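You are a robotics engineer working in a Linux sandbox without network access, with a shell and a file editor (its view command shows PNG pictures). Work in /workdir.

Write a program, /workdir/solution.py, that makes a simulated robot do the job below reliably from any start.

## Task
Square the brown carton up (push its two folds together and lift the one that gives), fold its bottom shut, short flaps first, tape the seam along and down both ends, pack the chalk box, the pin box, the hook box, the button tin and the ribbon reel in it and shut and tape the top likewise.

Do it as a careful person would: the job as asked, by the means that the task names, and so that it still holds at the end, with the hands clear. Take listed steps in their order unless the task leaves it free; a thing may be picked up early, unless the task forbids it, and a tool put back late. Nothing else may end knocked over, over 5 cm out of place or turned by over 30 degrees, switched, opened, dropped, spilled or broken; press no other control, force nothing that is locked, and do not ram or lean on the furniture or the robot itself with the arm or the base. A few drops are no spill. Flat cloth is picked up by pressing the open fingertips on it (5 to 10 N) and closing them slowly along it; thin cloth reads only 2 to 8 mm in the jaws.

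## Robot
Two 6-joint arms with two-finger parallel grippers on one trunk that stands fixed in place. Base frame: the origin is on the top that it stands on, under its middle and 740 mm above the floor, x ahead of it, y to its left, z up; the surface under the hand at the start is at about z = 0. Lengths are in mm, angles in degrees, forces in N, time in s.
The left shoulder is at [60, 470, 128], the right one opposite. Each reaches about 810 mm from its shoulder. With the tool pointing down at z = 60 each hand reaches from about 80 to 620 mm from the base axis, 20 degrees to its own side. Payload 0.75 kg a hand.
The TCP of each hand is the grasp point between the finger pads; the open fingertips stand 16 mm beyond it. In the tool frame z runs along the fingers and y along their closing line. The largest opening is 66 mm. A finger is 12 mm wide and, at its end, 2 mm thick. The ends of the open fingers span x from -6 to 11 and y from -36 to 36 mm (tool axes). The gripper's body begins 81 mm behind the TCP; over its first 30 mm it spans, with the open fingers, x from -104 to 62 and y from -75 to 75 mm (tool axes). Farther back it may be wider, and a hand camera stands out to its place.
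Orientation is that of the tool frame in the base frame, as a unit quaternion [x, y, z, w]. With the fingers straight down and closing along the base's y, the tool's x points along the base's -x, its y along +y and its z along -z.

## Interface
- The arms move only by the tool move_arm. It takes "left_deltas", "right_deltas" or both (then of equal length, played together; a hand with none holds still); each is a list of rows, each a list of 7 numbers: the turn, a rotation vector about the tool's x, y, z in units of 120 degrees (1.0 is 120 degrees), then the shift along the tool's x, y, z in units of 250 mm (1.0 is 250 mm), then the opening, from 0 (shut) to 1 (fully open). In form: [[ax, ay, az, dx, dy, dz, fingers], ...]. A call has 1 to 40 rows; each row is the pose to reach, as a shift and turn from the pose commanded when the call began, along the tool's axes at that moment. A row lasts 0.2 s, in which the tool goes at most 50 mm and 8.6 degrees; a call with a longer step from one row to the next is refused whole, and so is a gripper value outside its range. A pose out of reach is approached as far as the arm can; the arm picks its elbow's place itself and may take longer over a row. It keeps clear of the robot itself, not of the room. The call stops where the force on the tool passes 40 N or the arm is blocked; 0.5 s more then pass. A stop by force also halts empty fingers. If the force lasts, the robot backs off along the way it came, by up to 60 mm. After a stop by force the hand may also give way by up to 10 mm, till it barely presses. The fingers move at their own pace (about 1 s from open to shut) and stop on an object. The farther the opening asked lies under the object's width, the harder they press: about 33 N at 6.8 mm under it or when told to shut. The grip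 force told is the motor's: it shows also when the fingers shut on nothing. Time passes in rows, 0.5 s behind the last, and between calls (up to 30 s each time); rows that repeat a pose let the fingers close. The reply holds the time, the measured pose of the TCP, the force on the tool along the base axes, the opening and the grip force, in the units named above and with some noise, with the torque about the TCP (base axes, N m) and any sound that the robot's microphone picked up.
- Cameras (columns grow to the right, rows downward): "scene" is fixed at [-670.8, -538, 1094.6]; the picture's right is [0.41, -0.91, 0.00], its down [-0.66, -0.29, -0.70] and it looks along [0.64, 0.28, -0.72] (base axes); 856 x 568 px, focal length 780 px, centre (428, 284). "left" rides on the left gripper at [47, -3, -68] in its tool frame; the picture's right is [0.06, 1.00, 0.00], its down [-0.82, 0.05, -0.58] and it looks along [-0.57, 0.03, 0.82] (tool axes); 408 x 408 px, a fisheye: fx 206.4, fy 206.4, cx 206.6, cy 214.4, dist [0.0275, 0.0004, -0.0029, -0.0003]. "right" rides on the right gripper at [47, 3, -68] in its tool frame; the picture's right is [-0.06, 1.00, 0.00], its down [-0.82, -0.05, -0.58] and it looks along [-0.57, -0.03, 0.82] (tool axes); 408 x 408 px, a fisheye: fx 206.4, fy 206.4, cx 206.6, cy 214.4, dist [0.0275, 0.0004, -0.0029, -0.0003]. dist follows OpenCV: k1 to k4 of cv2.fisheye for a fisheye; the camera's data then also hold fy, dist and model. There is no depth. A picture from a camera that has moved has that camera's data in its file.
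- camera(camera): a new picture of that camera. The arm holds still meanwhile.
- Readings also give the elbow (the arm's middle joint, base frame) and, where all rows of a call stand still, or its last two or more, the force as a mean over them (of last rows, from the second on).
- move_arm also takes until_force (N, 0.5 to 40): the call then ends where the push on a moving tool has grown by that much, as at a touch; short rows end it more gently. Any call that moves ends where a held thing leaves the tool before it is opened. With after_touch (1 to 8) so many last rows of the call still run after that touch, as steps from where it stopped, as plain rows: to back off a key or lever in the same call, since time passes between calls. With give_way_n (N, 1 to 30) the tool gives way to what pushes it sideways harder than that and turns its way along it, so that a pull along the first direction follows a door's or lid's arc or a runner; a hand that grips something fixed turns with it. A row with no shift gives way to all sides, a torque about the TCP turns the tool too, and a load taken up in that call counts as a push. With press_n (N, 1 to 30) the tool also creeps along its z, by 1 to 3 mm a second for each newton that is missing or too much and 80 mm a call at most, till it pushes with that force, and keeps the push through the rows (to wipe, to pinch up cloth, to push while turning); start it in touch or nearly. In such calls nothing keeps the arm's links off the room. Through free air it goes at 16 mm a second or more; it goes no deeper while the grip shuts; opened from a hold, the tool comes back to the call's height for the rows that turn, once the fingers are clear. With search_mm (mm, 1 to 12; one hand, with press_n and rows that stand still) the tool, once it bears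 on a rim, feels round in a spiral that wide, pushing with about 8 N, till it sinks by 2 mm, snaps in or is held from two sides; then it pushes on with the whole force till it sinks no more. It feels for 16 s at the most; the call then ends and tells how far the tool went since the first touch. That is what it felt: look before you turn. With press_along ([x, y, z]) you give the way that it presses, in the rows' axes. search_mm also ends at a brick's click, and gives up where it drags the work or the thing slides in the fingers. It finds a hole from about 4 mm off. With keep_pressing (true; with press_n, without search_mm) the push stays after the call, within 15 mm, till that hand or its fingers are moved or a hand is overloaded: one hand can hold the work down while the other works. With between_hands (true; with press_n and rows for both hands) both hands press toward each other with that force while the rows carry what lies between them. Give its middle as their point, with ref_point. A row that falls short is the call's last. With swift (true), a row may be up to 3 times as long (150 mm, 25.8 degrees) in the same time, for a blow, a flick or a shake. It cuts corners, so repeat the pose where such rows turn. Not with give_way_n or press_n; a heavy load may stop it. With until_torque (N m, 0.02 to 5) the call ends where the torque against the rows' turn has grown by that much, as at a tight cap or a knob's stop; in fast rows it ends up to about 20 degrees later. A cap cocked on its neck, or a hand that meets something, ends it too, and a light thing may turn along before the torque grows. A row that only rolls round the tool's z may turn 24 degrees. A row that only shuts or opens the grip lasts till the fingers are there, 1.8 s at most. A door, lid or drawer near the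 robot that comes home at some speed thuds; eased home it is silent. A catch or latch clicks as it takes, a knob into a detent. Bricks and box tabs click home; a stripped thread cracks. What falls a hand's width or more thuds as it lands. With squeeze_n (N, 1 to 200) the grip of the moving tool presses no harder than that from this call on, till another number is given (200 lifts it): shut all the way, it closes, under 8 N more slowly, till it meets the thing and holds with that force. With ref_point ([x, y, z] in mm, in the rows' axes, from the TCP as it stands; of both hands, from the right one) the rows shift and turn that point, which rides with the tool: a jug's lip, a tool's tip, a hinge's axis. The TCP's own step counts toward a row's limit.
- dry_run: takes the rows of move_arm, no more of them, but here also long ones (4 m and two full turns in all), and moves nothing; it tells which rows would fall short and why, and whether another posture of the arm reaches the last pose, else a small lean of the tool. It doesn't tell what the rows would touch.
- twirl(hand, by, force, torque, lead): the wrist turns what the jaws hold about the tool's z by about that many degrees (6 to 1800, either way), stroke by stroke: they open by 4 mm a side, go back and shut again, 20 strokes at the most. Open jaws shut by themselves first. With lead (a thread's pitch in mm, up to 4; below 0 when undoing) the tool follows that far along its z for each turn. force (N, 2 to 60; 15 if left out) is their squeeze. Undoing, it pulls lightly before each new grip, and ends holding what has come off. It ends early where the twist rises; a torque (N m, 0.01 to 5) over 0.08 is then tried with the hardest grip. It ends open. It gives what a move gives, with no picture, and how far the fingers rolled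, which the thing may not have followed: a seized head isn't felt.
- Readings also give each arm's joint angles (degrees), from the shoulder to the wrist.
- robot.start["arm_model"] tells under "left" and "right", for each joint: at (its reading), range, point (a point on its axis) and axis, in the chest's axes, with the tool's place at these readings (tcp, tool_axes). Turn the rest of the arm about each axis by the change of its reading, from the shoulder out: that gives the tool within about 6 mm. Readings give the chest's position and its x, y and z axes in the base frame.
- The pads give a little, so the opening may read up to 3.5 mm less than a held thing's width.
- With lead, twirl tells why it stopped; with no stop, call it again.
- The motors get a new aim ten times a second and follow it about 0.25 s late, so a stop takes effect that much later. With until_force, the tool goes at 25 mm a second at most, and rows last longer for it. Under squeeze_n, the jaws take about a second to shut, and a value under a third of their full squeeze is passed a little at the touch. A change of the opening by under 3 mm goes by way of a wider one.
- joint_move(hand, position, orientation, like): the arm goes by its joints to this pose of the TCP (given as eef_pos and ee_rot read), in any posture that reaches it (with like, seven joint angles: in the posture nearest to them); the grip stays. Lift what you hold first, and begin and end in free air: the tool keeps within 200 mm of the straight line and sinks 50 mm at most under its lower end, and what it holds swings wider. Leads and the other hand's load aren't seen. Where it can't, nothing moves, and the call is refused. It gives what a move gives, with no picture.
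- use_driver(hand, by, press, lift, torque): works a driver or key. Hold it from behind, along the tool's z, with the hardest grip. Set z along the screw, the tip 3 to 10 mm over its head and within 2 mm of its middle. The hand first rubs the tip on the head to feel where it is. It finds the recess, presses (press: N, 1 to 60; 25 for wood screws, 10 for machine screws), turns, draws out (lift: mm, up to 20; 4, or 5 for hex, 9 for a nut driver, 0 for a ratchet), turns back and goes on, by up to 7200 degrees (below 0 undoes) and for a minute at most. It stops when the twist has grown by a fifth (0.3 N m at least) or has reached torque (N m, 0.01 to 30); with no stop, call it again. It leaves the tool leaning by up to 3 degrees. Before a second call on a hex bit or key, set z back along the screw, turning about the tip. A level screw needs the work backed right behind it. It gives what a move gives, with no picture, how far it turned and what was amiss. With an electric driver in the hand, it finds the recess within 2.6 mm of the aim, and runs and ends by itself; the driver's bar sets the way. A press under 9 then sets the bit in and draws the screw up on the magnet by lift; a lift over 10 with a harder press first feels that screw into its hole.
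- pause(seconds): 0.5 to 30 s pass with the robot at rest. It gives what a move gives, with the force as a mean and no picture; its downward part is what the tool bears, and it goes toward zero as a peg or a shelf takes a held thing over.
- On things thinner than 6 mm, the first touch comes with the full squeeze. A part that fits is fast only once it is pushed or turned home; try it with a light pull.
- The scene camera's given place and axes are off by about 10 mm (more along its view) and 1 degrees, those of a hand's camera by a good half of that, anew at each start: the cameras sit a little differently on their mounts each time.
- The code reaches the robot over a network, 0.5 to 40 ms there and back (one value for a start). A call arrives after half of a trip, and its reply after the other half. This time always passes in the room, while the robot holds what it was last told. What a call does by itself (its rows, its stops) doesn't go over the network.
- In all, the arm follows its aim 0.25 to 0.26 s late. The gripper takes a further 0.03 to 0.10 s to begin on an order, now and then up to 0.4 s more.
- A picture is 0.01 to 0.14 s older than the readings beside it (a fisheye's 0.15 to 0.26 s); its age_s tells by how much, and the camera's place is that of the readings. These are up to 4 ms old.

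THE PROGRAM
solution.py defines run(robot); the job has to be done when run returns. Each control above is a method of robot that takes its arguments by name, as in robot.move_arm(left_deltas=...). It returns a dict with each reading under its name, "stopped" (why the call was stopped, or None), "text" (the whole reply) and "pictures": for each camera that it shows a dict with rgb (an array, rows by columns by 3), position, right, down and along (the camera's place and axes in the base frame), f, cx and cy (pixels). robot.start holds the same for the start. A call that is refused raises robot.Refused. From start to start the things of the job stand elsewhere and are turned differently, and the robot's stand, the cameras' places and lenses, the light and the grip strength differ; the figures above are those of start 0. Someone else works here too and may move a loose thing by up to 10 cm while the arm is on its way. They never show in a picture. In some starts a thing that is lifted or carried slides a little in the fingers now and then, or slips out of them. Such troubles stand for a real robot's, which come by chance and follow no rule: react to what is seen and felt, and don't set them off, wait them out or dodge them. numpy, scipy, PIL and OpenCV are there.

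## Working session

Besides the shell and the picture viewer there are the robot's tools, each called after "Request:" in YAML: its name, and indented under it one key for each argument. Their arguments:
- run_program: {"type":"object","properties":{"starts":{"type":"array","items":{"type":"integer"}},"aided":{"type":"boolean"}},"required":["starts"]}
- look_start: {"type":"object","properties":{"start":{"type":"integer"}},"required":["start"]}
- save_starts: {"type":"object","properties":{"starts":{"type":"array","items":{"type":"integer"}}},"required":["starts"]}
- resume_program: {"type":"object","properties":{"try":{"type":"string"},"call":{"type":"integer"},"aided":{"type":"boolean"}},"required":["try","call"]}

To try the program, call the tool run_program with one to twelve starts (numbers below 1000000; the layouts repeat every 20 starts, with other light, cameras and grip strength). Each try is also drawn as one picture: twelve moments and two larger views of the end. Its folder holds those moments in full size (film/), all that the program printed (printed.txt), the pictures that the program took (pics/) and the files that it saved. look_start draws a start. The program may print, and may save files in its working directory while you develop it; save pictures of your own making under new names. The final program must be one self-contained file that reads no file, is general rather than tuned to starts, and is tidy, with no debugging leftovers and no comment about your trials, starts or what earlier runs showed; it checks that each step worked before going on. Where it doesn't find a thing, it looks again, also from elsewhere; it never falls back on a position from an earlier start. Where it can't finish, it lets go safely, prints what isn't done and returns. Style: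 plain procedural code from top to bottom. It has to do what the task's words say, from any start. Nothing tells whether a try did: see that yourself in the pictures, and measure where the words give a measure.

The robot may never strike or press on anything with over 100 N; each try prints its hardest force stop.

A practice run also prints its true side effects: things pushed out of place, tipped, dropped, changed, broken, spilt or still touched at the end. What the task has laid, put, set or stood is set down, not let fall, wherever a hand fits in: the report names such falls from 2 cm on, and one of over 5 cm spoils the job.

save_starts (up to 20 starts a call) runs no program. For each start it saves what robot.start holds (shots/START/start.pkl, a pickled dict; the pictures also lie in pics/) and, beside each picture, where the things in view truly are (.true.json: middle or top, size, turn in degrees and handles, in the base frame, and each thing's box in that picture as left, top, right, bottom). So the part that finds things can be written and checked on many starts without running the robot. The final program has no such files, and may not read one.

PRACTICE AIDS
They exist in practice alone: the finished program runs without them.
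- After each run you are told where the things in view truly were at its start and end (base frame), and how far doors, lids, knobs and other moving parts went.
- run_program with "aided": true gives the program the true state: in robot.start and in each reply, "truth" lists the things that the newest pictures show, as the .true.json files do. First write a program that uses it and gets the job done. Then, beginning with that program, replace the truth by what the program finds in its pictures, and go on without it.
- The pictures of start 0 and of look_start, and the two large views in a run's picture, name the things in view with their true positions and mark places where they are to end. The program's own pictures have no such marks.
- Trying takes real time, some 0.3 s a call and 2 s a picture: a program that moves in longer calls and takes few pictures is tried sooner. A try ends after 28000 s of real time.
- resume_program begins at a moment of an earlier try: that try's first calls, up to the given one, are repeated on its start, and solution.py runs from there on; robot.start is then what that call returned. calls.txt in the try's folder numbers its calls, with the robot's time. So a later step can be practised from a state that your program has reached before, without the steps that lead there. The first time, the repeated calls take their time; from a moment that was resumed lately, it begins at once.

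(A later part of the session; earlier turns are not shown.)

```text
truly, parts that move: brown carton back top flap turns from 90 (shut) to 0 (open) degrees: 0 at the start, 0 to 0.5 on the way, 0.4 at the end; brown carton back wall turns from 90 (shut) to 0 (open) degrees: 178 at the start, 45 to 178 on the way, 98 at the end; brown carton front top flap turns from 90 (shut) to 0 (open) degrees: 0 at the start, 0 to 0.2 on the way, 0.2 at the end; brown carton back bottom flap turns from 90 (shut) to 0 (open) degrees: 0 at the start, -6.5 to 0 on the way, -0.8 at the end; brown carton left top flap turns from 90 (shut) to 0 (open) degrees: 0 at the start, 0 to 0 on the way, 0 at the end; brown carton left wall turns from 90 (shut) to 0 (open) degrees: 2 at the start, 2 to 135 on the way, 82 at the end; brown carton front bottom flap turns from 90 (shut) to 0 (open) degrees: 0 at the start, -1.3 to 1.8 on the way, 1.2 at the end; brown carton left bottom flap turns from 90 (shut) to 0 (open) degrees: 0 at the start, 0 to 0 on the way, -0 at the end
  !95 bring_sleeve/drag stopped in row 3 (right hand): the force on the tool passed its limit at 40 N (the readings are from after the stop); the commanded pose is now the measured one 
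  !174 stand_on_top None right hand out of reach, approached as far as the arm can: row 6 (row 6: the arm would meet the robot's body; short by 12.0 mm and 2.0 degrees)
  !176 stand_on_top None right hand out of reach, approached as far as the arm can: row 4 (row 4: the arm would meet the robot's body; short by 4.0 mm and 0.0 degrees)
  !178 stand_on_top None right hand out of reach, approached as far as the arm can: row 1 (row 1: the arm would meet the robot's body; short by 25.0 mm and 0.0 degrees)
  !180 see_carton None right hand out of reach, approached as far as the arm can: row 1 (row 1: the arm would meet the robot's body; short by 19.0 mm and 7.0 degrees)
  !183 see_carton None right hand out of reach, approached as far as the arm can: row 1 (row 1: the arm would meet the robot's body; short by 20.0 mm and 7.0 degrees)
  !186 see_carton None right hand out of reach, approached as far as the arm can: row 1 (row 1: the arm would meet the robot's body; short by 16.0 mm and 7.0 degrees)
  !189 see_carton None right hand out of reach, approached as far as the arm can: row 1 (row 1: the arm would meet the robot's body; short by 18.0 mm and 7.0 degrees)
  !192 see_carton None right hand out of reach, approached as far as the arm can: row 1 (row 1: the arm would meet the robot's body; short by 18.0 mm and 7.0 degrees)
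  NOT SEEN carton
  !195 see_carton None right hand out of reach, approached as far as the arm can: row 1 (row 1: the arm would meet the robot's body; short by 19.0 mm and 7.0 degrees)
both_sides(at, [step]).items()})
    ~~~~~^^^^^^^^^^^^^^^^^^^^^^^^^^^^^^^^^^^^^^^^^^^^^^^^^^^^^^^^^^^^^^^^^^^^^
  File "solution.py", line 283, in swing
    paths[LEFT] = joint_path(LEFT, rig.aim[LEFT], left)
                  ~~~~~~~~~~^^^^^^^^^^^^^^^^^^^^^^^^^^^
  File "solution.py", line 273, in joint_path
    raise Trouble('a place is out of reach')
<run_path>.Trouble: a place is out of reach

start 107: the program ran to its end; ended at 459 s after 258 calls; force stops 0; side effects: pk goods was pushed out of place; carton back bottom is still touched; carton front bottom is still touched; tape gun is still touched; picture: runs/066_start107/film.png
truly, at the start (base frame, mm): brown carton middle [68.0, -226.0, 2.0], turned -111.0 degrees; chalk box middle [256.0, 164.0, 26.0], turned -105.0 degrees; brown carton inside top [31.0, -212.0, 79.0], turned -111.0 degrees; pin box middle [125.0, 6.0, 23.0], turned -98.0 degrees; hook box middle [144.0, 104.0, 25.0], turned -102.0 degrees; button tin middle [220.0, -18.0, 26.0], turned -101.0 degrees; ribbon reel middle [240.0, 72.0, 26.0], turned -111.0 degrees; carton leaflet middle [402.0, -312.0, 133.0], turned -85.0 degrees; purple shorts middle [414.0, 334.0, 22.0]; brown carton back top flap middle [94.0, -395.0, 11.0], turned to 0.0 degrees (shut 90.0, open 0.0); brown carton front top flap middle [147.0, -255.0, 2.0], turned to 0.0 degrees (shut 90.0, open 0.0); brown carton left top flap middle [156.0, -221.0, 8.0], turned to 0.0 degrees (shut 90.0, open 0.0); brown carton back wall middle [16.0, -366.0, 11.0],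 turned to 178.0 degrees (shut 90.0, open 0.0); brown carton left wall middle [81.0, -193.0, 8.0], turned to 2.0 degrees (shut 90.0, open 0.0); red tape gun middle [93.0, -637.0, 29.0], turned 3.0 degrees; brown carton back bottom flap middle [-63.0, -336.0, 11.0], turned to 0.0 degrees (shut 90.0, open 0.0)
truly, at the end (base frame, mm): brown carton middle [184.0, 57.0, 121.0], turned -165.0 degrees; chalk box middle [222.0, 373.0, 26.0], turned -106.0 degrees; brown carton inside top [203.0, -17.0, 161.0], turned -165.0 degrees; pin box middle [89.0, 217.0, 23.0], turned -99.0 degrees; hook box middle [110.0, 315.0, 25.0], turned -103.0 degrees; button tin middle [184.0, 191.0, 26.0], turned -102.0 degrees; ribbon reel middle [205.0, 280.0, 26.0], turned -112.0 degrees; brown carton right bottom flap middle [134.0, -35.0, 162.0], turned to 91.7 degrees (shut 90.0, open 0.0); red tape gun middle [346.0, 29.0, 296.0], turned -2.0 degrees; brown carton right wall middle [97.0, -46.0, 121.0], turned to 91.3 degrees (shut 90.0, open 0.0); brown carton front bottom flap middle [194.0, 20.0, 167.0], turned to 90.4 degrees (shut 90.0, open 0.0); brown carton back bottom flap middle [217.0, -53.0, 167.0], turned to 89.5 degrees (shut 90.0, open 0.0); brown carton back wall middle [227.0, -90.0, 121.0], turned to 88.7 degrees (shut 90.0, open 0.0); brown carton right top flap middle [98.0, -45.0, 41.0], turned to 0.5 degrees (shut 90.0, open 0.0); brown carton left bottom flap middle [277.0, 2.0, 162.0], turned to 91.1 degrees (shut 90.0, open 0.0); brown carton front top flap middle [184.0, 57.0, 38.0], turned to 0.1 degrees (shut 90.0, open 0.0)
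truly, parts that move: brown carton back top flap turns from 90 (shut) to 0 (open) degrees: 0 at the start, -1.4 to 1.6 on the way, 1.6 at the end; brown carton front top flap turns from 90 (shut) to 0 (open) degrees: 0 at the start, -0.6 to 2.9 on the way, 0.1 at the end; brown carton left top flap turns from 90 (shut) to 0 (open) degrees: 0 at the start, 0 to 0 on the way, -0 at the end; brown carton back wall turns from 90 (shut) to 0 (open) degrees: 178 at the start, 45 to 178 on the way, 88.7 at the end; brown carton left wall turns from 90 (shut) to 0 (open) degrees: 2 at the start, 2 to 135 on the way, 91.3 at the end; brown carton back bottom flap turns from 90 (shut) to 0 (open) degrees: 0 at the start, -64.3 to 90.4 on the way, 89.5 at the end; brown carton left bottom flap turns from 90 (shut) to 0 (open) degrees: 0 at the start, 0 to 150.4 on the way, 91.1 at the end; brown carton front bottom flap turns from 90 (shut) to 0 (open) degrees: 0 at the start, -69.2 to 90.4 on the way, 90.4 at the end
  !250 tape_seam None right hand out of reach, approached as far as the arm can: row 2 (row 2: the arm is stretched; short by 4.0 mm and 0.0 degrees)
  !251 tape_seam None right hand out of reach, approached as far as the arm can: row 1 (row 1: the arm is stretched; short by 5.0 mm and 0.0 degrees)
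  !252 tape_seam None right hand out of reach, approached as far as the arm can: row 1 (row 1: the arm is stretched; short by 5.0 mm and 0.0 degrees)
  !253 tape_seam None right hand out of reach, approached as far as the arm can: row 1 (row 1: the arm is stretched; short by 5.0 mm and 0.0 degrees)
  !254 tape_seam None right hand out of reach, approached as far as the arm can: row 1 (row 1: the arm is stretched; short by 5.0 mm and 0.0 degrees)
  !255 tape_seam None right hand out of reach, approached as far as the arm can: row 1 (row 1: the arm is stretched; short by 4.0 mm and 0.0 degrees)
  !256 tape_seam None right hand out of reach, approached as far as the arm can: row 1 (row 1: the arm is stretched; short by 5.0 mm and 0.0 degrees)
  !257 tape_seam None right hand out of reach, approached as far as the arm can: row 1 (row 1: the arm is stretched; short by 4.0 mm and 0.0 degrees)
  !258 tape_seam None right hand out of reach, approached as far as the arm can: row 1 (row 1: the arm is stretched; short by 5.0 mm and 0.0 degrees) // heard: rip
~~~~~^^^^^^^^^^^^^^^^^^^^^^^^^
  File "solution.py", line 1745, in w
    try: r=fn(*a,**k)
           ~~^^^^^^^^
  File "solution.py", line 1387, in tape_seam
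    roll_to(10, 1, (102, START + 8, 5))
    ~~~~~~~^^^^^^^^^^^^^^^^^^^^^^^^^^^^
  File "solution.py", line 1368, in roll_to
    raise Trouble('the roller does not follow the carton')
<run_path>.Trouble: the roller does not follow the carton

start 109: the program ran to its end; ended at 540 s after 307 calls; force stops 0; side effects: pk goods was pushed out of place; carton back bottom is still touched; carton front bottom is still touched; tape gun is still touched; picture: runs/066_start109/film.png
truly, at the start (base frame, mm): brown carton middle [139.0, -283.0, 2.0], turned -84.0 degrees; chalk box middle [246.0, 290.0, 26.0], turned -115.0 degrees; brown carton inside top [99.0, -287.0, 79.0], turned -84.0 degrees; pin box middle [89.0, 158.0, 23.0], turned -108.0 degrees; hook box middle [126.0, 252.0, 25.0], turned -112.0 degrees; button tin middle [178.0, 117.0, 26.0], turned -111.0 degrees; ribbon reel middle [214.0, 202.0, 26.0], turned -121.0 degrees; carton leaflet middle [420.0, -295.0, 133.0], turned -90.0 degrees; brown carton left top flap middle [215.0, -241.0, 8.0], turned to 0.0 degrees (shut 90.0, open 0.0); green t-shirt middle [583.0, 54.0, 29.0]; brown carton front top flap middle [222.0, -275.0, 2.0], turned to 0.0 degrees (shut 90.0, open 0.0); brown carton left wall middle [135.0, -248.0, 8.0], turned to 2.0 degrees (shut 90.0, open 0.0); trimmings board middle [168.0, 222.0, 6.0], turned -111.0 degrees; purple shorts middle [414.0, 334.0, 22.0]; brown carton back top flap middle [237.0, -424.0, 11.0], turned to 0.0 degrees (shut 90.0, open 0.0); brown carton left bottom flap middle [56.0, -256.0, 8.0], turned to 0.0 degrees (shut 90.0, open 0.0)
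truly, at the end (base frame, mm): brown carton middle [187.0, 50.0, 121.0], turned -166.0 degrees; chalk box middle [241.0, 362.0, 26.0], turned -113.0 degrees; brown carton inside top [206.0, -24.0, 161.0], turned -166.0 degrees; pin box middle [88.0, 226.0, 23.0], turned -106.0 degrees; hook box middle [122.0, 320.0, 25.0], turned -110.0 degrees; button tin middle [178.0, 187.0, 26.0], turned -110.0 degrees; ribbon reel middle [211.0, 273.0, 26.0], turned -120.0 degrees; brown carton right bottom flap middle [135.0, -42.0, 163.0], turned to 90.0 degrees (shut 90.0, open 0.0); red tape gun middle [340.0, 18.0, 324.0], turned 12.0 degrees; brown carton right wall middle [98.0, -52.0, 121.0], turned to 90.3 degrees (shut 90.0, open 0.0); brown carton front bottom flap middle [197.0, 13.0, 167.0], turned to 90.3 degrees (shut 90.0, open 0.0); brown carton back bottom flap middle [217.0, -62.0, 169.0], turned to 86.9 degrees (shut 90.0, open 0.0); brown carton back wall middle [226.0, -99.0, 121.0], turned to 89.8 degrees (shut 90.0, open 0.0); brown carton right top flap middle [98.0, -52.0, 41.0], turned to -0.0 degrees (shut 90.0, open 0.0); brown carton left bottom flap middle [278.0, -6.0, 162.0], turned to 92.1 degrees (shut 90.0, open 0.0); brown carton front top flap middle [187.0, 52.0, 38.0], turned to -3.0 degrees (shut 90.0, open 0.0)
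truly, parts that move: brown carton left top flap turns from 90 (shut) to 0 (open) degrees: 0 at the start, 0 to 0 on the way, 0 at the end; brown carton front top flap turns from 90 (shut) to 0 (open) degrees: 0 at the start, -3.1 to 1.4 on the way, -3 at the end; brown carton left wall turns from 90 (shut) to 0 (open) degrees: 2 at the start, 2 to 135 on the way, 90.3 at the end; brown carton back top flap turns from 90 (shut) to 0 (open) degrees: 0 at the start, -1.7 to 3.6 on the way, 3.6 at the end; brown carton left bottom flap turns from 90 (shut) to 0 (open) degrees: 0 at the start, 0 to 151.9 on the way, 92.1 at the end; brown carton back wall turns from 90 (shut) to 0 (open) degrees: 178 at the start, 45 to 178 on the way, 89.8 at the end; brown carton front bottom flap turns from 90 (shut) to 0 (open) degrees: 0 at the start, -65 to 90.5 on the way, 90.3 at the end; brown carton back bottom flap turns from 90 (shut) to 0 (open) degrees: 0 at the start, -66.4 to 90.5 on the way, 86.9 at the end
  154 see carton err 18,31,0 m0.74 pics 2 val 80 true 93 BAD
  161 see carton err 1,14,1 m0.75 pics 1 val 71 true 75 BAD
  176 see carton err 0,-1,6 m0.70 pics 2 val 12,-1,3,1,1 true -12 0 -2 0 0 BAD
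  !297 tape_seam None right hand out of reach, approached as far as the arm can: row 3 (row 3: the arm is stretched; short by 4.0 mm and 0.0 degrees)
  !298 tape_seam None right hand out of reach, approached as far as the arm can: row 2 (row 2: joint 3 at its end (1 is at the shoulder); short by 7.0 mm and 0.0 degrees)
  !299 tape_seam None right hand out of reach, approached as far as the arm can: row 2 (row 2: the arm is stretched; short by 6.0 mm and 0.0 degrees) // heard: rip
  !300 tape_seam None right hand out of reach, approached as far as the arm can: row 1 (row 1: the arm is stretched; short by 5.0 mm and 0.0 degrees)
  !301 tape_seam None right hand out of reach, approached as far as the arm can: row 1 (row 1: the arm is stretched; short by 5.0 mm and 0.0 degrees)
  !302 tape_seam None right hand out of reach, approached as far as the arm can: row 1 (row 1: the arm is stretched; short by 5.0 mm and 0.0 degrees)
  !303 tape_seam None right hand out of reach, approached as far as the arm can: row 1 (row 1: the arm is stretched; short by 5.0 mm and 0.0 degrees)
  !304 tape_seam None right hand out of reach, approached as far as the arm can: row 1 (row 1: the arm is stretched; short by 4.0 mm and 0.0 degrees)
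  !305 tape_seam None right hand out of reach, approached as far as the arm can: row 1 (row 1: the arm is stretched; short by 5.0 mm and 0.0 degrees)
  !306 tape_seam None right hand out of reach, approached as far as the arm can: row 1 (row 1: the arm is stretched; short by 6.0 mm and 0.0 degrees)
  !307 tape_seam None right hand out of reach, approached as far as the arm can: row 1 (row 1: the arm is stretched; short by 6.0 mm and 0.0 degrees)
~~~~~^^^^^^^^^^^^^^^^^^^^^^^^^
  File "solution.py", line 1745, in w
    try: r=fn(*a,**k)
           ~~^^^^^^^^
  File "solution.py", line 1387, in tape_seam
    roll_to(10, 1, (102, START + 8, 5))
    ~~~~~~~^^^^^^^^^^^^^^^^^^^^^^^^^^^^
  File "solution.py", line 1368, in roll_to
    raise Trouble('the roller does not follow the carton')
<run_path>.Trouble: the roller does not follow the carton

start 111: the program ran to its end; ended at 490 s after 276 calls; force stops 0; side effects: pk goods was pushed out of place; carton back bottom is still touched; carton front bottom is still touched; tape gun is still touched; picture: runs/066_start111/film.png
truly, at the start (base frame, mm): brown carton middle [138.0, -253.0, 2.0], turned -92.0 degrees; chalk box middle [188.0, 60.0, 26.0], turned 87.0 degrees; brown carton inside top [99.0, -251.0, 79.0], turned -92.0 degrees; pin box middle [282.0, 242.0, 23.0], turned 95.0 degrees; hook box middle [284.0, 142.0, 25.0], turned 91.0 degrees; button tin middle [184.0, 246.0, 26.0], turned 91.0 degrees; ribbon reel middle [184.0, 154.0, 26.0], turned 81.0 degrees; trimmings board middle [234.0, 153.0, 6.0], turned 91.0 degrees; brown carton left top flap middle [220.0, -221.0, 8.0], turned to 0.0 degrees (shut 90.0, open 0.0); brown carton front top flap middle [222.0,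 -256.0, 2.0], turned to 0.0 degrees (shut 90.0, open 0.0); carton leaflet middle [470.0, -345.0, 133.0], turned -90.0 degrees; green t-shirt middle [633.0, 4.0, 29.0]; brown carton left wall middle [140.0, -217.0, 8.0], turned to 2.0 degrees (shut 90.0, open 0.0); purple shorts middle [464.0, 284.0, 22.0]; brown carton back top flap middle [216.0, -406.0, 11.0], turned to 0.0 degrees (shut 90.0, open 0.0); brown carton left bottom flap middle [60.0, -214.0, 8.0], turned to 0.0 degrees (shut 90.0, open 0.0)
truly, at the end (base frame, mm): brown carton middle [183.0, 55.0, 121.0], turned -166.0 degrees; chalk box middle [162.0, 181.0, 26.0], turned 88.0 degrees; brown carton inside top [202.0, -20.0, 161.0], turned -166.0 degrees; pin box middle [253.0, 365.0, 23.0], turned 96.0 degrees; hook box middle [257.0, 264.0, 25.0], turned 92.0 degrees; button tin middle [155.0, 367.0, 26.0], turned 92.0 degrees; ribbon reel middle [156.0, 275.0, 26.0], turned 82.0 degrees; brown carton right bottom flap middle [133.0, -36.0, 162.0], turned to 91.2 degrees (shut 90.0, open 0.0); red tape gun middle [344.0, 22.0, 320.0], turned 8.0 degrees; brown carton right wall middle [96.0, -47.0, 121.0], turned to 91.9 degrees (shut 90.0, open 0.0); brown carton front bottom flap middle [192.0, 18.0, 167.0], turned to 90.4 degrees (shut 90.0, open 0.0); brown carton back bottom flap middle [217.0, -56.0, 168.0], turned to 89.1 degrees (shut 90.0, open 0.0); brown carton back wall middle [226.0, -93.0, 121.0], turned to 88.1 degrees (shut 90.0, open 0.0); brown carton right top flap middle [96.0, -47.0, 41.0], turned to -0.0 degrees (shut 90.0, open 0.0); brown carton left bottom flap middle [276.0, -2.0, 163.0], turned to 90.9 degrees (shut 90.0, open 0.0); brown carton front top flap middle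 [183.0, 55.0, 38.0], turned to -0.3 degrees (shut 90.0, open 0.0)
truly, parts that move: brown carton left top flap turns from 90 (shut) to 0 (open) degrees: 0 at the start, 0 to 0 on the way, 0 at the end; brown carton front top flap turns from 90 (shut) to 0 (open) degrees: 0 at the start, -0.3 to 3.3 on the way, -0.3 at the end; brown carton left wall turns from 90 (shut) to 0 (open) degrees: 2 at the start, 2 to 135 on the way, 92 at the end; brown carton back top flap turns from 90 (shut) to 0 (open) degrees: 0 at the start, -2.3 to 1.4 on the way, 1.4 at the end; brown carton left bottom flap turns from 90 (shut) to 0 (open) degrees: 0 at the start, 0 to 150 on the way, 90.9 at the end; brown carton back wall turns from 90 (shut) to 0 (open) degrees: 178 at the start, 45 to 178 on the way, 88.1 at the end; brown carton front bottom flap turns from 90 (shut) to 0 (open) degrees: 0 at the start, -67.6 to 90.4 on the way, 90.4 at the end; brown carton back bottom flap turns from 90 (shut) to 0 (open) degrees: 0 at the start, -71.7 to 90.4 on the way, 89.1 at the end
  166 see carton err 3,1,6 m0.66 pics 2 val 13,-2,0,1,-2 true -12 -0 -1 0 -0 BAD
  !267 tape_seam None right hand out of reach, approached as far as the arm can: row 2 (row 2: the arm is stretched; short by 7.0 mm and 0.0 degrees) // heard: rip
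  !268 tape_seam None right hand out of reach, approached as far as the arm can: row 2 (row 2: the arm is stretched; short by 7.0 mm and 0.0 degrees)
  !269 tape_seam None right hand out of reach, approached as far as the arm can: row 2 (row 2: the arm is stretched; short by 7.0 mm and 0.0 degrees)
  !270 tape_seam None right hand out of reach, approached as far as the arm can: row 1 (row 1: the arm is stretched; short by 5.0 mm and 0.0 degrees)
  !271 tape_seam None right hand out of reach, approached as far as the arm can: row 1 (row 1: the arm is stretched; short by 5.0 mm and 0.0 degrees)
  !272 tape_seam None right hand out of reach, approached as far as the arm can: row 1 (row 1: the arm is stretched; short by 5.0 mm and 0.0 degrees)
  !273 tape_seam None right hand out of reach, approached as far as the arm can: row 1 (row 1: the arm is stretched; short by 4.0 mm and 0.0 degrees)
  !274 tape_seam None right hand out of reach, approached as far as the arm can: row 1 (row 1: the arm is stretched; short by 5.0 mm and 0.0 degrees)
  !275 tape_seam None right hand out of reach, approached as far as the arm can: row 1 (row 1: the arm is stretched; short by 5.0 mm and 0.0 degrees) // heard: rip
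  !276 tape_seam None right hand out of reach, approached as far as the arm can: row 1 (row 1: the arm is stretched; short by 5.0 mm and 0.0 degrees)
~~~~~^^^^^^^^^^^^^^^^^^^^^^^^^
  File "solution.py", line 1745, in w
    try: r=fn(*a,**k)
           ~~^^^^^^^^
  File "solution.py", line 1387, in tape_seam
    roll_to(10, 1, (102, START + 8, 5))
    ~~~~~~~^^^^^^^^^^^^^^^^^^^^^^^^^^^^
  File "solution.py", line 1368, in roll_to
    raise Trouble('the roller does not follow the carton')
<run_path>.Trouble: the roller does not follow the carton

start 113: the program ran to its end; ended at 488 s after 290 calls; force stops 0; side effects: pk goods was pushed out of place; carton back bottom is still touched; carton front bottom is still touched; tape gun is still touched; picture: runs/066_start113/film.png
truly, at the start (base frame, mm): chalk box middle [320.0, -1.0, 26.0], turned -176.0 degrees; brown carton inside top [147.0, -279.0, 79.0], turned -106.0 degrees; pin box middle [129.0, 73.0, 23.0], turned -169.0 degrees; hook box middle [228.0, 86.0, 25.0], turned -173.0 degrees; button tin middle [136.0, -25.0, 26.0], turned -173.0 degrees; ribbon reel middle [227.0, -15.0, 26.0], turned 177.0 degrees; brown carton back top flap middle [225.0, -457.0, 11.0], turned to 0.0 degrees (shut 90.0, open 0.0); carton leaflet middle [507.0, -350.0, 133.0], turned -72.0 degrees; brown carton front top flap middle [266.0, -313.0, 2.0], turned to 0.0 degrees (shut 90.0, open 0.0); brown carton back wall middle [144.0, -434.0, 11.0], turned to 178.0 degrees (shut 90.0, open 0.0); purple shorts middle [465.0, 284.0, 22.0]; brown carton left top flap middle [271.0, -278.0, 8.0], turned to 0.0 degrees (shut 90.0, open 0.0); red tape gun middle [133.0, -635.0, 29.0], turned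 6.0 degrees; brown carton left wall middle [195.0, -256.0, 8.0], turned to 2.0 degrees (shut 90.0, open 0.0); brown carton back bottom flap middle [63.0, -411.0, 11.0], turned to 0.0 degrees (shut 90.0, open 0.0); brown carton front bottom flap middle [104.0, -267.0, 2.0], turned to 0.0 degrees (shut 90.0, open 0.0)
truly, at the end (base frame, mm): brown carton middle [183.0, 53.0, 121.0], turned -166.0 degrees; chalk box middle [213.0, 192.0, 26.0], turned 170.0 degrees; brown carton inside top [202.0, -22.0, 161.0], turned -166.0 degrees; pin box middle [44.0, 309.0, 23.0], turned 177.0 degrees; hook box middle [141.0, 312.0, 25.0], turned -175.0 degrees; button tin middle [28.0, 212.0, 26.0], turned 174.0 degrees; ribbon reel middle [119.0, 200.0, 26.0], turned 164.0 degrees; brown carton right bottom flap middle [130.0, -40.0, 162.0], turned to 90.9 degrees (shut 90.0, open 0.0); brown carton right wall middle [94.0, -49.0, 121.0], turned to 89.8 degrees (shut 90.0, open 0.0); red tape gun middle [338.0, 24.0, 322.0], turned 13.0 degrees; brown carton front bottom flap middle [193.0, 16.0, 167.0], turned to 90.4 degrees (shut 90.0, open 0.0); brown carton back bottom flap middle [211.0, -59.0, 169.0], turned to 87.4 degrees (shut 90.0, open 0.0); brown carton back wall middle [221.0, -96.0, 121.0], turned to 90.2 degrees (shut 90.0, open 0.0); brown carton right top flap middle [93.0, -49.0, 41.0], turned to -0.0 degrees (shut 90.0, open 0.0); brown carton left bottom flap middle [273.0, -4.0, 162.0], turned to 91.2 degrees (shut 90.0, open 0.0); brown carton front top flap middle [183.0, 54.0, 38.0], turned to -2.4 degrees (shut 90.0, open 0.0)
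truly, parts that move: brown carton back top flap turns from 90 (shut) to 0 (open) degrees: 0 at the start, 0 to 5 on the way, 4.9 at the end; brown carton front top flap turns from 90 (shut) to 0 (open) degrees: 0 at the start, -2.4 to 1.5 on the way, -2.4 at the end; brown carton back wall turns from 90 (shut) to 0 (open) degrees: 178 at the start, 45 to 178 on the way, 90.2 at the end; brown carton left top flap turns from 90 (shut) to 0 (open) degrees: 0 at the start, 0 to 0 on the way, 0 at the end; brown carton left wall turns from 90 (shut) to 0 (open) degrees: 2 at the start, 2 to 135 on the way, 89.8 at the end; brown carton back bottom flap turns from 90 (shut) to 0 (open) degrees: 0 at the start, -64.8 to 90.7 on the way, 87.4 at the end; brown carton front bottom flap turns from 90 (shut) to 0 (open) degrees: 0 at the start, -65.5 to 90.7 on the way, 90.4 at the end; brown carton left bottom flap turns from 90 (shut) to 0 (open) degrees: 0 at the start, 0 to 150.3 on the way, 91.2 at the end
  143 see carton err 9,10,0 m0.77 pics 1 val 70 true 74 BAD
  158 see carton err 2,-1,5 m0.67 pics 2 val 12,0,2,1,1 true -12 0 -1 0 0 BAD
  !283 tape_seam None right hand out of reach, approached as far as the arm can: row 2 (row 2: the arm is stretched; short by 5.0 mm and 0.0 degrees)
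  !284 tape_seam None right hand out of reach, approached as far as the arm can: row 1 (row 1: the arm is stretched; short by 5.0 mm and 0.0 degrees)
  !285 tape_seam None right hand out of reach, approached as far as the arm can: row 1 (row 1: the arm is stretched; short by 4.0 mm and 0.0 degrees)
  !286 tape_seam None right hand out of reach, approached as far as the arm can: row 1 (row 1: the arm is stretched; short by 5.0 mm and 0.0 degrees) // heard: rip
  !287 tape_seam None right hand out of reach, approached as far as the arm can: row 1 (row 1: the arm is stretched; short by 5.0 mm and 0.0 degrees)
  !288 tape_seam None right hand out of reach, approached as far as the arm can: row 1 (row 1: the arm is stretched; short by 5.0 mm and 0.0 degrees)
  !289 tape_seam None right hand out of reach, approached as far as the arm can: row 1 (row 1: the arm is stretched; short by 4.0 mm and 0.0 degrees)
  !290 tape_seam None right hand out of reach, approached as far as the arm can: row 1 (row 1: the arm is stretched; short by 4.0 mm and 0.0 degrees)
~~~~~^^^^^^^^^^^^^^^^^^^^^^^^^
  File "solution.py", line 1745, in w
    try: r=fn(*a,**k)
           ~~^^^^^^^^
  File "solution.py", line 1387, in tape_seam
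    roll_to(10, 1, (102, START + 8, 5))
    ~~~~~~~^^^^^^^^^^^^^^^^^^^^^^^^^^^^
  File "solution.py", line 1368, in roll_to
    raise Trouble('the roller does not follow the carton')
<run_path>.Trouble: the roller does not follow the carton

start 114: the program ran to its end; ended at 546 s after 303 calls; force stops 0; side effects: pk goods was pushed out of place; carton right top is still touched; tape gun is still touched; picture: runs/066_start114/film.png
truly, at the start (base frame, mm): chalk box middle [163.0, 37.0, 26.0], turned 12.0 degrees; brown carton inside top [111.0, -287.0, 79.0], turned -82.0 degrees; pin box middle [362.0, -9.0, 23.0], turned 19.0 degrees; hook box middle [266.0, -36.0, 25.0], turned 15.0 degrees; button tin middle [342.0, 87.0, 26.0], turned 16.0 degrees; ribbon reel middle [252.0, 64.0, 26.0], turned 6.0 degrees; purple shorts middle [464.0, 284.0, 22.0]; carton leaflet middle [458.0, -360.0, 133.0], turned -95.0 degrees; brown carton back top flap middle [254.0, -418.0, 11.0], turned to 0.0 degrees (shut 90.0, open 0.0); brown carton back wall middle [171.0, -429.0, 11.0], turned to 178.0 degrees (shut 90.0, open 0.0); red tape gun middle [161.0, -650.0, 29.0], turned -2.0 degrees; brown carton back bottom flap middle [88.0, -441.0, 11.0], turned to 0.0 degrees (shut 90.0, open 0.0); brown carton front top flap middle [234.0, -269.0, 2.0], turned to 0.0 degrees (shut 90.0, open 0.0); thread stand base middle [525.0, -345.0, 638.0], turned -90.0 degrees; brown carton left top flap middle [225.0, -235.0, 8.0], turned to 0.0 degrees (shut 90.0, open 0.0); brown carton left wall middle [146.0, -246.0, 8.0], turned to 2.0 degrees (shut 90.0, open 0.0)
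truly, at the end (base frame, mm): brown carton middle [161.0, 16.0, 121.0], turned -175.0 degrees; chalk box middle [39.0, 314.0, 26.0], turned -6.0 degrees; brown carton inside top [168.0, -61.0, 161.0], turned -175.0 degrees; pin box middle [215.0, 208.0, 23.0], turned 1.0 degrees; hook box middle [115.0, 212.0, 25.0], turned -3.0 degrees; button tin middle [225.0, 305.0, 26.0], turned -3.0 degrees; ribbon reel middle [133.0, 312.0, 26.0], turned -12.0 degrees; brown carton front bottom flap middle [164.0, -22.0, 168.0], turned to 89.4 degrees (shut 90.0, open 0.0); red tape gun middle [36.0, -59.0, 240.0], turned 13.0 degrees; brown carton left bottom flap middle [240.0, -54.0, 162.0], turned to 92.0 degrees (shut 90.0, open 0.0); brown carton right bottom flap middle [94.0, -67.0, 163.0], turned to 90.7 degrees (shut 90.0, open 0.0); brown carton right wall middle [56.0, -70.0, 121.0], turned to 89.4 degrees (shut 90.0, open 0.0); brown carton front top flap middle [161.0, 18.0, 38.0], turned to -3.0 degrees (shut 90.0, open 0.0); brown carton left wall middle [279.0, -52.0, 121.0], turned to 89.4 degrees (shut 90.0, open 0.0); brown carton back bottom flap middle [170.0, -104.0, 185.0], turned to 62.8 degrees (shut 90.0, open 0.0); brown carton back wall middle [173.0, -137.0, 121.0], turned to 90.6 degrees (shut 90.0, open 0.0)
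truly, parts that move: brown carton back top flap turns from 90 (shut) to 0 (open) degrees: 0 at the start, -0.5 to 2.3 on the way, 2.3 at the end; brown carton back wall turns from 90 (shut) to 0 (open) degrees: 178 at the start, 45 to 178 on the way, 90.6 at the end; brown carton back bottom flap turns from 90 (shut) to 0 (open) degrees: 0 at the start, -63.3 to 90.4 on the way, 62.8 at the end; brown carton front top flap turns from 90 (shut) to 0 (open) degrees: 0 at the start, -3.4 to 2.3 on the way, -3 at the end; brown carton left top flap turns from 90 (shut) to 0 (open) degrees: 0 at the start, 0 to 0 on the way, 0 at the end; brown carton left wall turns from 90 (shut) to 0 (open) degrees: 2 at the start, 2 to 135 on the way, 89.4 at the end; brown carton left bottom flap turns from 90 (shut) to 0 (open) degrees: 0 at the start, 0 to 151.8 on the way, 92 at the end; brown carton front bottom flap turns from 90 (shut) to 0 (open) degrees: 0 at the start, -69.1 to 90.5 on the way, 89.4 at the end
  162 see carton err -4,-2,6 m0.73 pics 2 val 12,1,1,-2,0 true -12 1 -1 0 0 BAD
  !303 tape_seam stopped in row 4 (right hand): the arm was blocked; the commanded pose is now the measured one 
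, hold=1)
    ~~~~^^^^^^^^^^^^^^^^^^^^^^^^^^^^^^^^^^^^^^^^^^^^^^^^^^^^^^^^^^^^
  File "solution.py", line 267, in move
    return play(in_steps(ways, mm, deg), **options)
  File "solution.py", line 248, in play
    raise Trouble('the arm was stopped: ' + stopped)
<run_path>.Trouble: the arm was stopped: stopped in row 4 (right hand): the arm was blocked; the commanded pose is now the measured one

start 115: the program ran to its end; ended at 378 s after 176 calls; force stops 0; side effects: pk goods was pushed out of place; picture: runs/066_start115/film.png
truly, at the start (base frame, mm): chalk box middle [115.0, -52.0, 26.0], turned 87.0 degrees; brown carton inside top [22.0, -232.0, 79.0], turned -99.0 degrees; pin box middle [212.0, 129.0, 23.0], turned 94.0 degrees; hook box middle [212.0, 29.0, 25.0], turned 90.0 degrees; button tin middle [114.0, 134.0, 26.0], turned 90.0 degrees; ribbon reel middle [112.0, 42.0, 26.0], turned 80.0 degrees; purple shorts middle [414.0, 334.0, 22.0]; carton leaflet middle [436.0, -271.0, 133.0], turned -81.0 degrees; brown carton back top flap middle [120.0, -400.0, 11.0], turned to 0.0 degrees (shut 90.0, open 0.0); thread stand base middle [475.0, -295.0, 638.0], turned -90.0 degrees; brown carton front top flap middle [144.0, -252.0, 2.0], turned to 0.0 degrees (shut 90.0, open 0.0); red tape gun middle [131.0, -652.0, 29.0], turned 21.0 degrees; brown carton back wall middle [37.0, -387.0, 11.0], turned to 178.0 degrees (shut 90.0, open 0.0); brown carton left top flap middle [145.0, -217.0, 8.0], turned to 0.0 degrees (shut 90.0, open 0.0); brown carton left wall middle [67.0, -204.0, 8.0], turned to 2.0 degrees (shut 90.0, open 0.0)
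truly, at the end (base frame, mm): brown carton middle [134.0, -179.0, 122.0], turned -153.0 degrees; chalk box middle [154.0, 189.0, 26.0], turned 87.0 degrees; brown carton inside top [170.0, -247.0, 161.0], turned -153.0 degrees; pin box middle [250.0, 371.0, 23.0], turned 94.0 degrees; hook box middle [251.0, 270.0, 25.0], turned 90.0 degrees; button tin middle [156.0, 368.0, 26.0], turned 97.0 degrees; ribbon reel middle [151.0, 283.0, 26.0], turned 81.0 degrees; brown carton front bottom flap middle [134.0, -179.0, 205.0], turned to -0.5 degrees (shut 90.0, open 0.0); brown carton left bottom flap middle [259.0, -201.0, 201.0], turned to 0.0 degrees (shut 90.0, open 0.0); brown carton back bottom flap middle [185.0, -325.0, 205.0], turned to -1.4 degrees (shut 90.0, open 0.0); brown carton right bottom flap middle [60.0, -303.0, 201.0], turned to 0.0 degrees (shut 90.0, open 0.0); brown carton left wall middle [259.0, -201.0, 122.0], turned to 81.4 degrees (shut 90.0, open 0.0); brown carton back wall middle [185.0, -324.0, 122.0], turned to 98.6 degrees (shut 90.0, open 0.0); brown carton right wall middle [60.0, -303.0, 122.0], turned to 81.4 degrees (shut 90.0, open 0.0); brown carton left top flap middle [259.0, -201.0, 42.0], turned to 0.0 degrees (shut 90.0, open 0.0); brown carton front top flap middle [135.0, -180.0, 38.0], turned to 1.3 degrees (shut 90.0, open 0.0)
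truly, parts that move: brown carton back top flap turns from 90 (shut) to 0 (open) degrees: 0 at the start, 0 to 1.5 on the way, 1.5 at the end; brown carton front top flap turns from 90 (shut) to 0 (open) degrees: 0 at the start, 0 to 1.3 on the way, 1.3 at the end; brown carton back wall turns from 90 (shut) to 0 (open) degrees: 178 at the start, 45 to 178 on the way, 98.6 at the end; brown carton left top flap turns from 90 (shut) to 0 (open) degrees: 0 at the start, 0 to 0 on the way, 0 at the end; brown carton left wall turns from 90 (shut) to 0 (open) degrees: 2 at the start, 2 to 135 on the way, 81.4 at the end; brown carton left bottom flap turns from 90 (shut) to 0 (open) degrees: 0 at the start, 0 to 0 on the way, 0 at the end; brown carton front bottom flap turns from 90 (shut) to 0 (open) degrees: 0 at the start, -0.6 to 1.4 on the way, -0.5 at the end; brown carton back bottom flap turns from 90 (shut) to 0 (open) degrees: 0 at the start, -6.4 to 0 on the way, -1.4 at the end
  !153 stand_on_top None right hand out of reach, approached as far as the arm can: row 5 (row 5: the arm would meet the robot's body; short by 6.0 mm and 1.0 degrees)
  !155 stand_on_top None right hand out of reach, approached as far as the arm can: row 2 (row 2: the arm would meet the robot's body; short by 4.0 mm and 0.0 degrees)
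  NOT SEEN carton
  176 see carton err 1039,231,-10 m0.00 pics 12 val 0,0,0,0,0 true -9 -0 -1 0 0 BAD
both_sides(at, [step]).items()})
    ~~~~~^^^^^^^^^^^^^^^^^^^^^^^^^^^^^^^^^^^^^^^^^^^^^^^^^^^^^^^^^^^^^^^^^^^^^
  File "solution.py", line 283, in swing
    paths[LEFT] = joint_path(LEFT, rig.aim[LEFT], left)
                  ~~~~~~~~~~^^^^^^^^^^^^^^^^^^^^^^^^^^^
  File "solution.py", line 273, in joint_path
    raise Trouble('a place is out of reach')
<run_path>.Trouble: a place is out of reach

start 116: the program ran to its end; ended at 472 s after 274 calls; force stops 0; side effects: pk goods was pushed out of place; carton back bottom is still touched; carton front bottom is still touched; tape gun is still touched; picture: runs/066_start116/film.png
truly, at the start (base frame, mm): chalk box middle [324.0, 156.0, 26.0], turned -86.0 degrees; brown carton inside top [224.0, -319.0, 79.0], turned -138.0 degrees; pin box middle [250.0, -36.0, 23.0], turned -79.0 degrees; hook box middle [237.0, 63.0, 25.0], turned -83.0 degrees; button tin middle [348.0, -29.0, 26.0], turned -82.0 degrees; ribbon reel middle [338.0, 63.0, 26.0], turned -92.0 degrees; carton leaflet middle [506.0, -325.0, 133.0], turned -89.0 degrees; brown carton left top flap middle [330.0, -384.0, 8.0], turned to 0.0 degrees (shut 90.0, open 0.0); brown carton front top flap middle [307.0, -411.0, 2.0], turned to 0.0 degrees (shut 90.0, open 0.0); brown carton left wall middle [277.0, -325.0, 8.0], turned to 2.0 degrees (shut 90.0, open 0.0); purple shorts middle [465.0, 284.0, 22.0]; brown carton back top flap middle [195.0, -511.0, 11.0], turned to 0.0 degrees (shut 90.0, open 0.0); brown carton left bottom flap middle [223.0, -266.0, 8.0], turned to 0.0 degrees (shut 90.0, open 0.0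); brown carton back wall middle [139.0, -449.0, 11.0], turned to 178.0 degrees (shut 90.0, open 0.0); brown carton front bottom flap middle [195.0, -286.0, 2.0], turned to 0.0 degrees (shut 90.0, open 0.0); red tape gun middle [178.0, -679.0, 29.0], turned -8.0 degrees
truly, at the end (base frame, mm): brown carton middle [182.0, 54.0, 121.0], turned -165.0 degrees; chalk box middle [219.0, 397.0, 26.0], turned -89.0 degrees; brown carton inside top [202.0, -20.0, 161.0], turned -165.0 degrees; pin box middle [137.0, 210.0, 23.0], turned -81.0 degrees; hook box middle [128.0, 309.0, 25.0], turned -85.0 degrees; button tin middle [235.0, 212.0, 26.0], turned -85.0 degrees; ribbon reel middle [229.0, 304.0, 26.0], turned -95.0 degrees; brown carton right bottom flap middle [132.0, -38.0, 161.0], turned to 93.5 degrees (shut 90.0, open 0.0); brown carton right wall middle [96.0, -49.0, 121.0], turned to 91.3 degrees (shut 90.0, open 0.0); red tape gun middle [340.0, 24.0, 312.0], turned 7.0 degrees; brown carton front bottom flap middle [192.0, 18.0, 167.0], turned to 90.5 degrees (shut 90.0, open 0.0); brown carton back bottom flap middle [215.0, -56.0, 168.0], turned to 88.8 degrees (shut 90.0, open 0.0); brown carton back wall middle [225.0, -93.0, 121.0], turned to 88.7 degrees (shut 90.0, open 0.0); brown carton right top flap middle [96.0, -48.0, 41.0], turned to -0.0 degrees (shut 90.0, open 0.0); brown carton left bottom flap middle [275.0, -1.0, 162.0], turned to 92.0 degrees (shut 90.0, open 0.0); brown carton front top flap middle [182.0, 54.0, 38.0], turned to 0.1 degrees (shut 90.0, open 0.0)
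truly, parts that move: brown carton left top flap turns from 90 (shut) to 0 (open) degrees: 0 at the start, 0 to 0 on the way, 0 at the end; brown carton front top flap turns from 90 (shut) to 0 (open) degrees: 0 at the start, 0 to 3.4 on the way, 0.1 at the end; brown carton left wall turns from 90 (shut) to 0 (open) degrees: 2 at the start, 2 to 135 on the way, 91.3 at the end; brown carton back top flap turns from 90 (shut) to 0 (open) degrees: 0 at the start, -2.5 to 1.6 on the way, 0.8 at the end; brown carton left bottom flap turns from 90 (shut) to 0 (open) degrees: 0 at the start, 0 to 151.9 on the way, 92 at the end; brown carton back wall turns from 90 (shut) to 0 (open) degrees: 178 at the start, 45 to 178 on the way, 88.7 at the end; brown carton front bottom flap turns from 90 (shut) to 0 (open) degrees: 0 at the start, -66.3 to 90.5 on the way, 90.5 at the end; brown carton back bottom flap turns from 90 (shut) to 0 (open) degrees: 0 at the start, -66.6 to 90.4 on the way, 88.8 at the end
  148 see carton err 13,15,0 m0.73 pics 1 val 77 true 85 BAD
  !264 tape_seam None right hand out of reach, approached as far as the arm can: row 2 (row 2: the arm is stretched; short by 7.0 mm and 0.0 degrees)
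  !265 tape_seam None right hand out of reach, approached as far as the arm can: row 2 (row 2: the arm is stretched; short by 6.0 mm and 0.0 degrees)
  !266 tape_seam None right hand out of reach, approached as far as the arm can: row 2 (row 2: the arm is stretched; short by 6.0 mm and 0.0 degrees)
  !267 tape_seam None right hand out of reach, approached as far as the arm can: row 1 (row 1: the arm is stretched; short by 6.0 mm and 0.0 degrees)
  !268 tape_seam None right hand out of reach, approached as far as the arm can: row 1 (row 1: the arm is stretched; short by 6.0 mm and 0.0 degrees)
  !269 tape_seam None right hand out of reach, approached as far as the arm can: row 1 (row 1: the arm is stretched; short by 4.0 mm and 0.0 degrees)
  !270 tape_seam None right hand out of reach, approached as far as the arm can: row 1 (row 1: the arm is stretched; short by 5.0 mm and 0.0 degrees)
  !271 tape_seam None right hand out of reach, approached as far as the arm can: row 1 (row 1: the arm is stretched; short by 5.0 mm and 0.0 degrees)
  !272 tape_seam None right hand out of reach, approached as far as the arm can: row 1 (row 1: the arm is stretched; short by 5.0 mm and 0.0 degrees)
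  !273 tape_seam None right hand out of reach, approached as far as the arm can: row 1 (row 1: the arm is stretched; short by 5.0 mm and 0.0 degrees)
  !274 tape_seam None right hand out of reach, approached as far as the arm can: row 1 (row 1: the arm is stretched; short by 5.0 mm and 0.0 degrees)
~~~~~^^^^^^^^^^^^^^^^^^^^^^^^^
  File "solution.py", line 1745, in w
    try: r=fn(*a,**k)
           ~~^^^^^^^^
  File "solution.py", line 1387, in tape_seam
    roll_to(10, 1, (102, START + 8, 5))
    ~~~~~~~^^^^^^^^^^^^^^^^^^^^^^^^^^^^
  File "solution.py", line 1368, in roll_to
    raise Trouble('the roller does not follow the carton')
<run_path>.Trouble: the roller does not follow the carton

start 118: the program ran to its end; ended at 463 s after 269 calls; force stops 0; side effects: pk goods was pushed out of place; carton back bottom is still touched; carton front bottom is still touched; tape gun is still touched; picture: runs/066_start118/film.png
truly, at the start (base frame, mm): brown carton middle [186.0, -181.0, 2.0], turned -107.0 degrees; chalk box middle [356.0, 6.0, 26.0], turned 175.0 degrees; brown carton inside top [148.0, -169.0, 79.0], turned -107.0 degrees; pin box middle [178.0, 109.0, 23.0], turned -178.0 degrees; hook box middle [278.0, 107.0, 25.0], turned 178.0 degrees; button tin middle [170.0, 12.0, 26.0], turned 178.0 degrees; ribbon reel middle [262.0, 7.0, 26.0], turned 168.0 degrees; trimmings board middle [265.0, 57.0, 6.0], turned 178.0 degrees; brown carton back top flap middle [223.0, -349.0, 11.0], turned to 0.0 degrees (shut 90.0, open 0.0); carton leaflet middle [502.0, -334.0, 133.0], turned -93.0 degrees; brown carton front top flap middle [266.0, -205.0, 2.0], turned to 0.0 degrees (shut 90.0, open 0.0); brown carton left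 top flap middle [273.0, -170.0, 8.0], turned to 0.0 degrees (shut 90.0, open 0.0); brown carton back wall middle [143.0, -324.0, 11.0], turned to 178.0 degrees (shut 90.0, open 0.0); brown carton left wall middle [196.0, -147.0, 8.0], turned to 2.0 degrees (shut 90.0, open 0.0); purple shorts middle [465.0, 284.0, 22.0]; green t-shirt middle [633.0, 4.0, 29.0]
truly, at the end (base frame, mm): brown carton middle [187.0, 54.0, 121.0], turned -165.0 degrees; chalk box middle [215.0, 188.0, 26.0], turned 163.0 degrees; brown carton inside top [206.0, -20.0, 161.0], turned -165.0 degrees; pin box middle [62.0, 326.0, 23.0], turned 170.0 degrees; hook box middle [160.0, 318.0, 25.0], turned 172.0 degrees; button tin middle [34.0, 231.0, 26.0], turned 167.0 degrees; ribbon reel middle [123.0, 208.0, 26.0], turned 157.0 degrees; brown carton right bottom flap middle [136.0, -38.0, 161.0], turned to 93.2 degrees (shut 90.0, open 0.0); brown carton right wall middle [99.0, -48.0, 121.0], turned to 91.0 degrees (shut 90.0, open 0.0); red tape gun middle [343.0, 21.0, 320.0], turned 11.0 degrees; brown carton front bottom flap middle [196.0, 17.0, 167.0], turned to 90.5 degrees (shut 90.0, open 0.0); brown carton back bottom flap middle [218.0, -57.0, 168.0], turned to 88.8 degrees (shut 90.0, open 0.0); brown carton back wall middle [228.0, -94.0, 121.0], turned to 89.0 degrees (shut 90.0, open 0.0); brown carton left bottom flap middle [279.0, -2.0, 162.0], turned to 92.1 degrees (shut 90.0, open 0.0); brown carton front top flap middle [187.0, 54.0, 38.0], turned to 0.6 degrees (shut 90.0, open 0.0); brown carton back top flap middle [228.0, -94.0, 38.0], turned to -0.1 degrees (shut 90.0, open 0.0)
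truly, parts that move: brown carton back top flap turns from 90 (shut) to 0 (open) degrees: 0 at the start, -3.5 to 1.5 on the way, -0.1 at the end; brown carton front top flap turns from 90 (shut) to 0 (open) degrees: 0 at the start, -0.6 to 4.1 on the way, 0.6 at the end; brown carton left top flap turns from 90 (shut) to 0 (open) degrees: 0 at the start, 0 to 0 on the way, 0 at the end; brown carton back wall turns from 90 (shut) to 0 (open) degrees: 178 at the start, 45 to 178 on the way, 89 at the end; brown carton left wall turns from 90 (shut) to 0 (open) degrees: 2 at the start, 2 to 135 on the way, 91 at the end; brown carton left bottom flap turns from 90 (shut) to 0 (open) degrees: 0 at the start, 0 to 151 on the way, 92.1 at the end; brown carton front bottom flap turns from 90 (shut) to 0 (open) degrees: 0 at the start, -66.8 to 90.5 on the way, 90.5 at the end; brown carton back bottom flap turns from 90 (shut) to 0 (open) degrees: 0 at the start, -62.7 to 90.4 on the way, 88.8 at the end
  144 see carton err 11,13,0 m0.75 pics 1 val 79 true 85 BAD
  !260 tape_seam None right hand out of reach, approached as far as the arm can: row 3 (row 3: the arm is stretched; short by 5.0 mm and 0.0 degrees)
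  !261 tape_seam None right hand out of reach, approached as far as the arm can: row 2 (row 2: the arm is stretched; short by 7.0 mm and 1.0 degrees)
  !262 tape_seam None right hand out of reach, approached as far as the arm can: row 1 (row 1: the arm is stretched; short by 5.0 mm and 0.0 degrees)
  !263 tape_seam None right hand out of reach, approached as far as the arm can: row 1 (row 1: the arm is stretched; short by 4.0 mm and 0.0 degrees)
  !264 tape_seam None right hand out of reach, approached as far as the arm can: row 1 (row 1: the arm is stretched; short by 5.0 mm and 0.0 degrees)
  !265 tape_seam None right hand out of reach, approached as far as the arm can: row 1 (row 1: the arm is stretched; short by 5.0 mm and 0.0 degrees)
  !266 tape_seam None right hand out of reach, approached as far as the arm can: row 1 (row 1: the arm is stretched; short by 5.0 mm and 0.0 degrees)
  !267 tape_seam None right hand out of reach, approached as far as the arm can: row 1 (row 1: the arm is stretched; short by 5.0 mm and 0.0 degrees)
  !268 tape_seam None right hand out of reach, approached as far as the arm can: row 1 (row 1: the arm is stretched; short by 4.0 mm and 0.0 degrees)
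  !269 tape_seam None right hand out of reach, approached as far as the arm can: row 1 (row 1: the arm is stretched; short by 5.0 mm and 0.0 degrees) // heard: rip
~~~~~^^^^^^^^^^^^^^^^^^^^^^^^^
  File "solution.py", line 1745, in w
    try: r=fn(*a,**k)
           ~~^^^^^^^^
  File "solution.py", line 1387, in tape_seam
    roll_to(10, 1, (102, START + 8, 5))
    ~~~~~~~^^^^^^^^^^^^^^^^^^^^^^^^^^^^
  File "solution.py", line 1368, in roll_to
    raise Trouble('the roller does not follow the carton')
<run_path>.Trouble: the roller does not follow the carton

start 119: the program ran to its end; ended at 475 s after 266 calls; force stops 0; side effects: pk goods was pushed out of place; carton back bottom is still touched; carton front bottom is still touched; picture: runs/066_start119/film.png
truly, at the start (base frame, mm): brown carton middle [104.0, -299.0, 2.0], turned -91.0 degrees; chalk box middle [184.0, -30.0, 26.0], turned 94.0 degrees; brown carton inside top [64.0, -299.0, 79.0], turned -91.0 degrees; pin box middle [257.0, 161.0, 23.0], turned 101.0 degrees; hook box middle [271.0, 62.0, 25.0], turned 97.0 degrees; button tin middle [159.0, 154.0, 26.0], turned 98.0 degrees; ribbon reel middle [170.0, 63.0, 26.0], turned 88.0 degrees; carton leaflet middle [495.0, -328.0, 133.0], turned -99.0 degrees; brown carton front top flap middle [188.0, -300.0, 2.0], turned to 0.0 degrees (shut 90.0, open 0.0); brown carton left top flap middle [184.0, -265.0, 8.0], turned to 0.0 degrees (shut 90.0, open 0.0); brown carton back top flap middle [186.0, -450.0, 11.0], turned to 0.0 degrees (shut 90.0, open 0.0); purple shorts middle [464.0, 284.0, 22.0]; brown carton left wall middle [104.0, -264.0, 8.0], turned to 2.0 degrees (shut 90.0, open 0.0); brown carton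 back wall middle [102.0, -449.0, 11.0], turned to 178.0 degrees (shut 90.0, open 0.0); brown carton left bottom flap middle [24.0, -263.0, 8.0], turned to 0.0 degrees (shut 90.0, open 0.0); brown carton front bottom flap middle [20.0, -298.0, 2.0], turned to 0.0 degrees (shut 90.0, open 0.0)
truly, at the end (base frame, mm): brown carton middle [180.0, 54.0, 122.0], turned -165.0 degrees; chalk box middle [155.0, 186.0, 26.0], turned 95.0 degrees; brown carton inside top [200.0, -21.0, 161.0], turned -165.0 degrees; pin box middle [224.0, 379.0, 23.0], turned 102.0 degrees; hook box middle [239.0, 280.0, 25.0], turned 98.0 degrees; ribbon reel middle [139.0, 278.0, 26.0], turned 89.0 degrees; brown carton right wall middle [94.0, -49.0, 121.0], turned to 91.6 degrees (shut 90.0, open 0.0); brown carton front bottom flap middle [190.0, 17.0, 168.0], turned to 89.3 degrees (shut 90.0, open 0.0); brown carton back bottom flap middle [214.0, -57.0, 168.0], turned to 88.2 degrees (shut 90.0, open 0.0); brown carton back wall middle [224.0, -94.0, 121.0], turned to 88.4 degrees (shut 90.0, open 0.0); brown carton right top flap middle [94.0, -49.0, 42.0], turned to -0.0 degrees (shut 90.0, open 0.0); brown carton left bottom flap middle [274.0, -2.0, 162.0], turned to 92.2 degrees (shut 90.0, open 0.0); brown carton front top flap middle [180.0, 55.0, 38.0], turned to -1.5 degrees (shut 90.0, open 0.0); brown carton back top flap middle [224.0, -92.0, 38.0], turned to 2.5 degrees (shut 90.0, open 0.0); brown carton left wall middle [310.0, 9.0, 122.0], turned to 91.6 degrees (shut 90.0, open 0.0); brown carton left top flap middle [310.0, 9.0, 42.0], turned to 0.0 degrees (shut 90.0, open 0.0)
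truly, parts that move: brown carton front top flap turns from 90 (shut) to 0 (open) degrees: 0 at the start, -2 to 1.7 on the way, -1.5 at the end; brown carton left top flap turns from 90 (shut) to 0 (open) degrees: 0 at the start, 0 to 0 on the way, 0 at the end; brown carton back top flap turns from 90 (shut) to 0 (open) degrees: 0 at the start, -0.6 to 2.8 on the way, 2.5 at the end; brown carton left wall turns from 90 (shut) to 0 (open) degrees: 2 at the start, 2 to 135 on the way, 91.6 at the end; brown carton back wall turns from 90 (shut) to 0 (open) degrees: 178 at the start, 45 to 178 on the way, 88.4 at the end; brown carton left bottom flap turns from 90 (shut) to 0 (open) degrees: 0 at the start, 0 to 152.1 on the way, 92.2 at the end; brown carton front bottom flap turns from 90 (shut) to 0 (open) degrees: 0 at the start, -66.7 to 90.5 on the way, 89.3 at the end; brown carton back bottom flap turns from 90 (shut) to 0 (open) degrees: 0 at the start, -58.9 to 90.4 on the way, 88.2 at the end
  156 see carton err 10,5,0 m0.77 pics 1 val 70 true 74 BAD
  !265 take_gun None heard: thud
  !266 tape_seam stopped in row 1 (right hand): the held thing left the tool; the commanded pose is now the measured one 
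e "solution.py", line 1376, in tape_seam
    swing(right=entry)
    ~~~~~^^^^^^^^^^^^^
  File "solution.py", line 289, in swing
    return play(paths, **options)
  File "solution.py", line 248, in play
    raise Trouble('the arm was stopped: ' + stopped)
<run_path>.Trouble: the arm was stopped: stopped in row 1 (right hand): the held thing left the tool; the commanded pose is now the measured one
```

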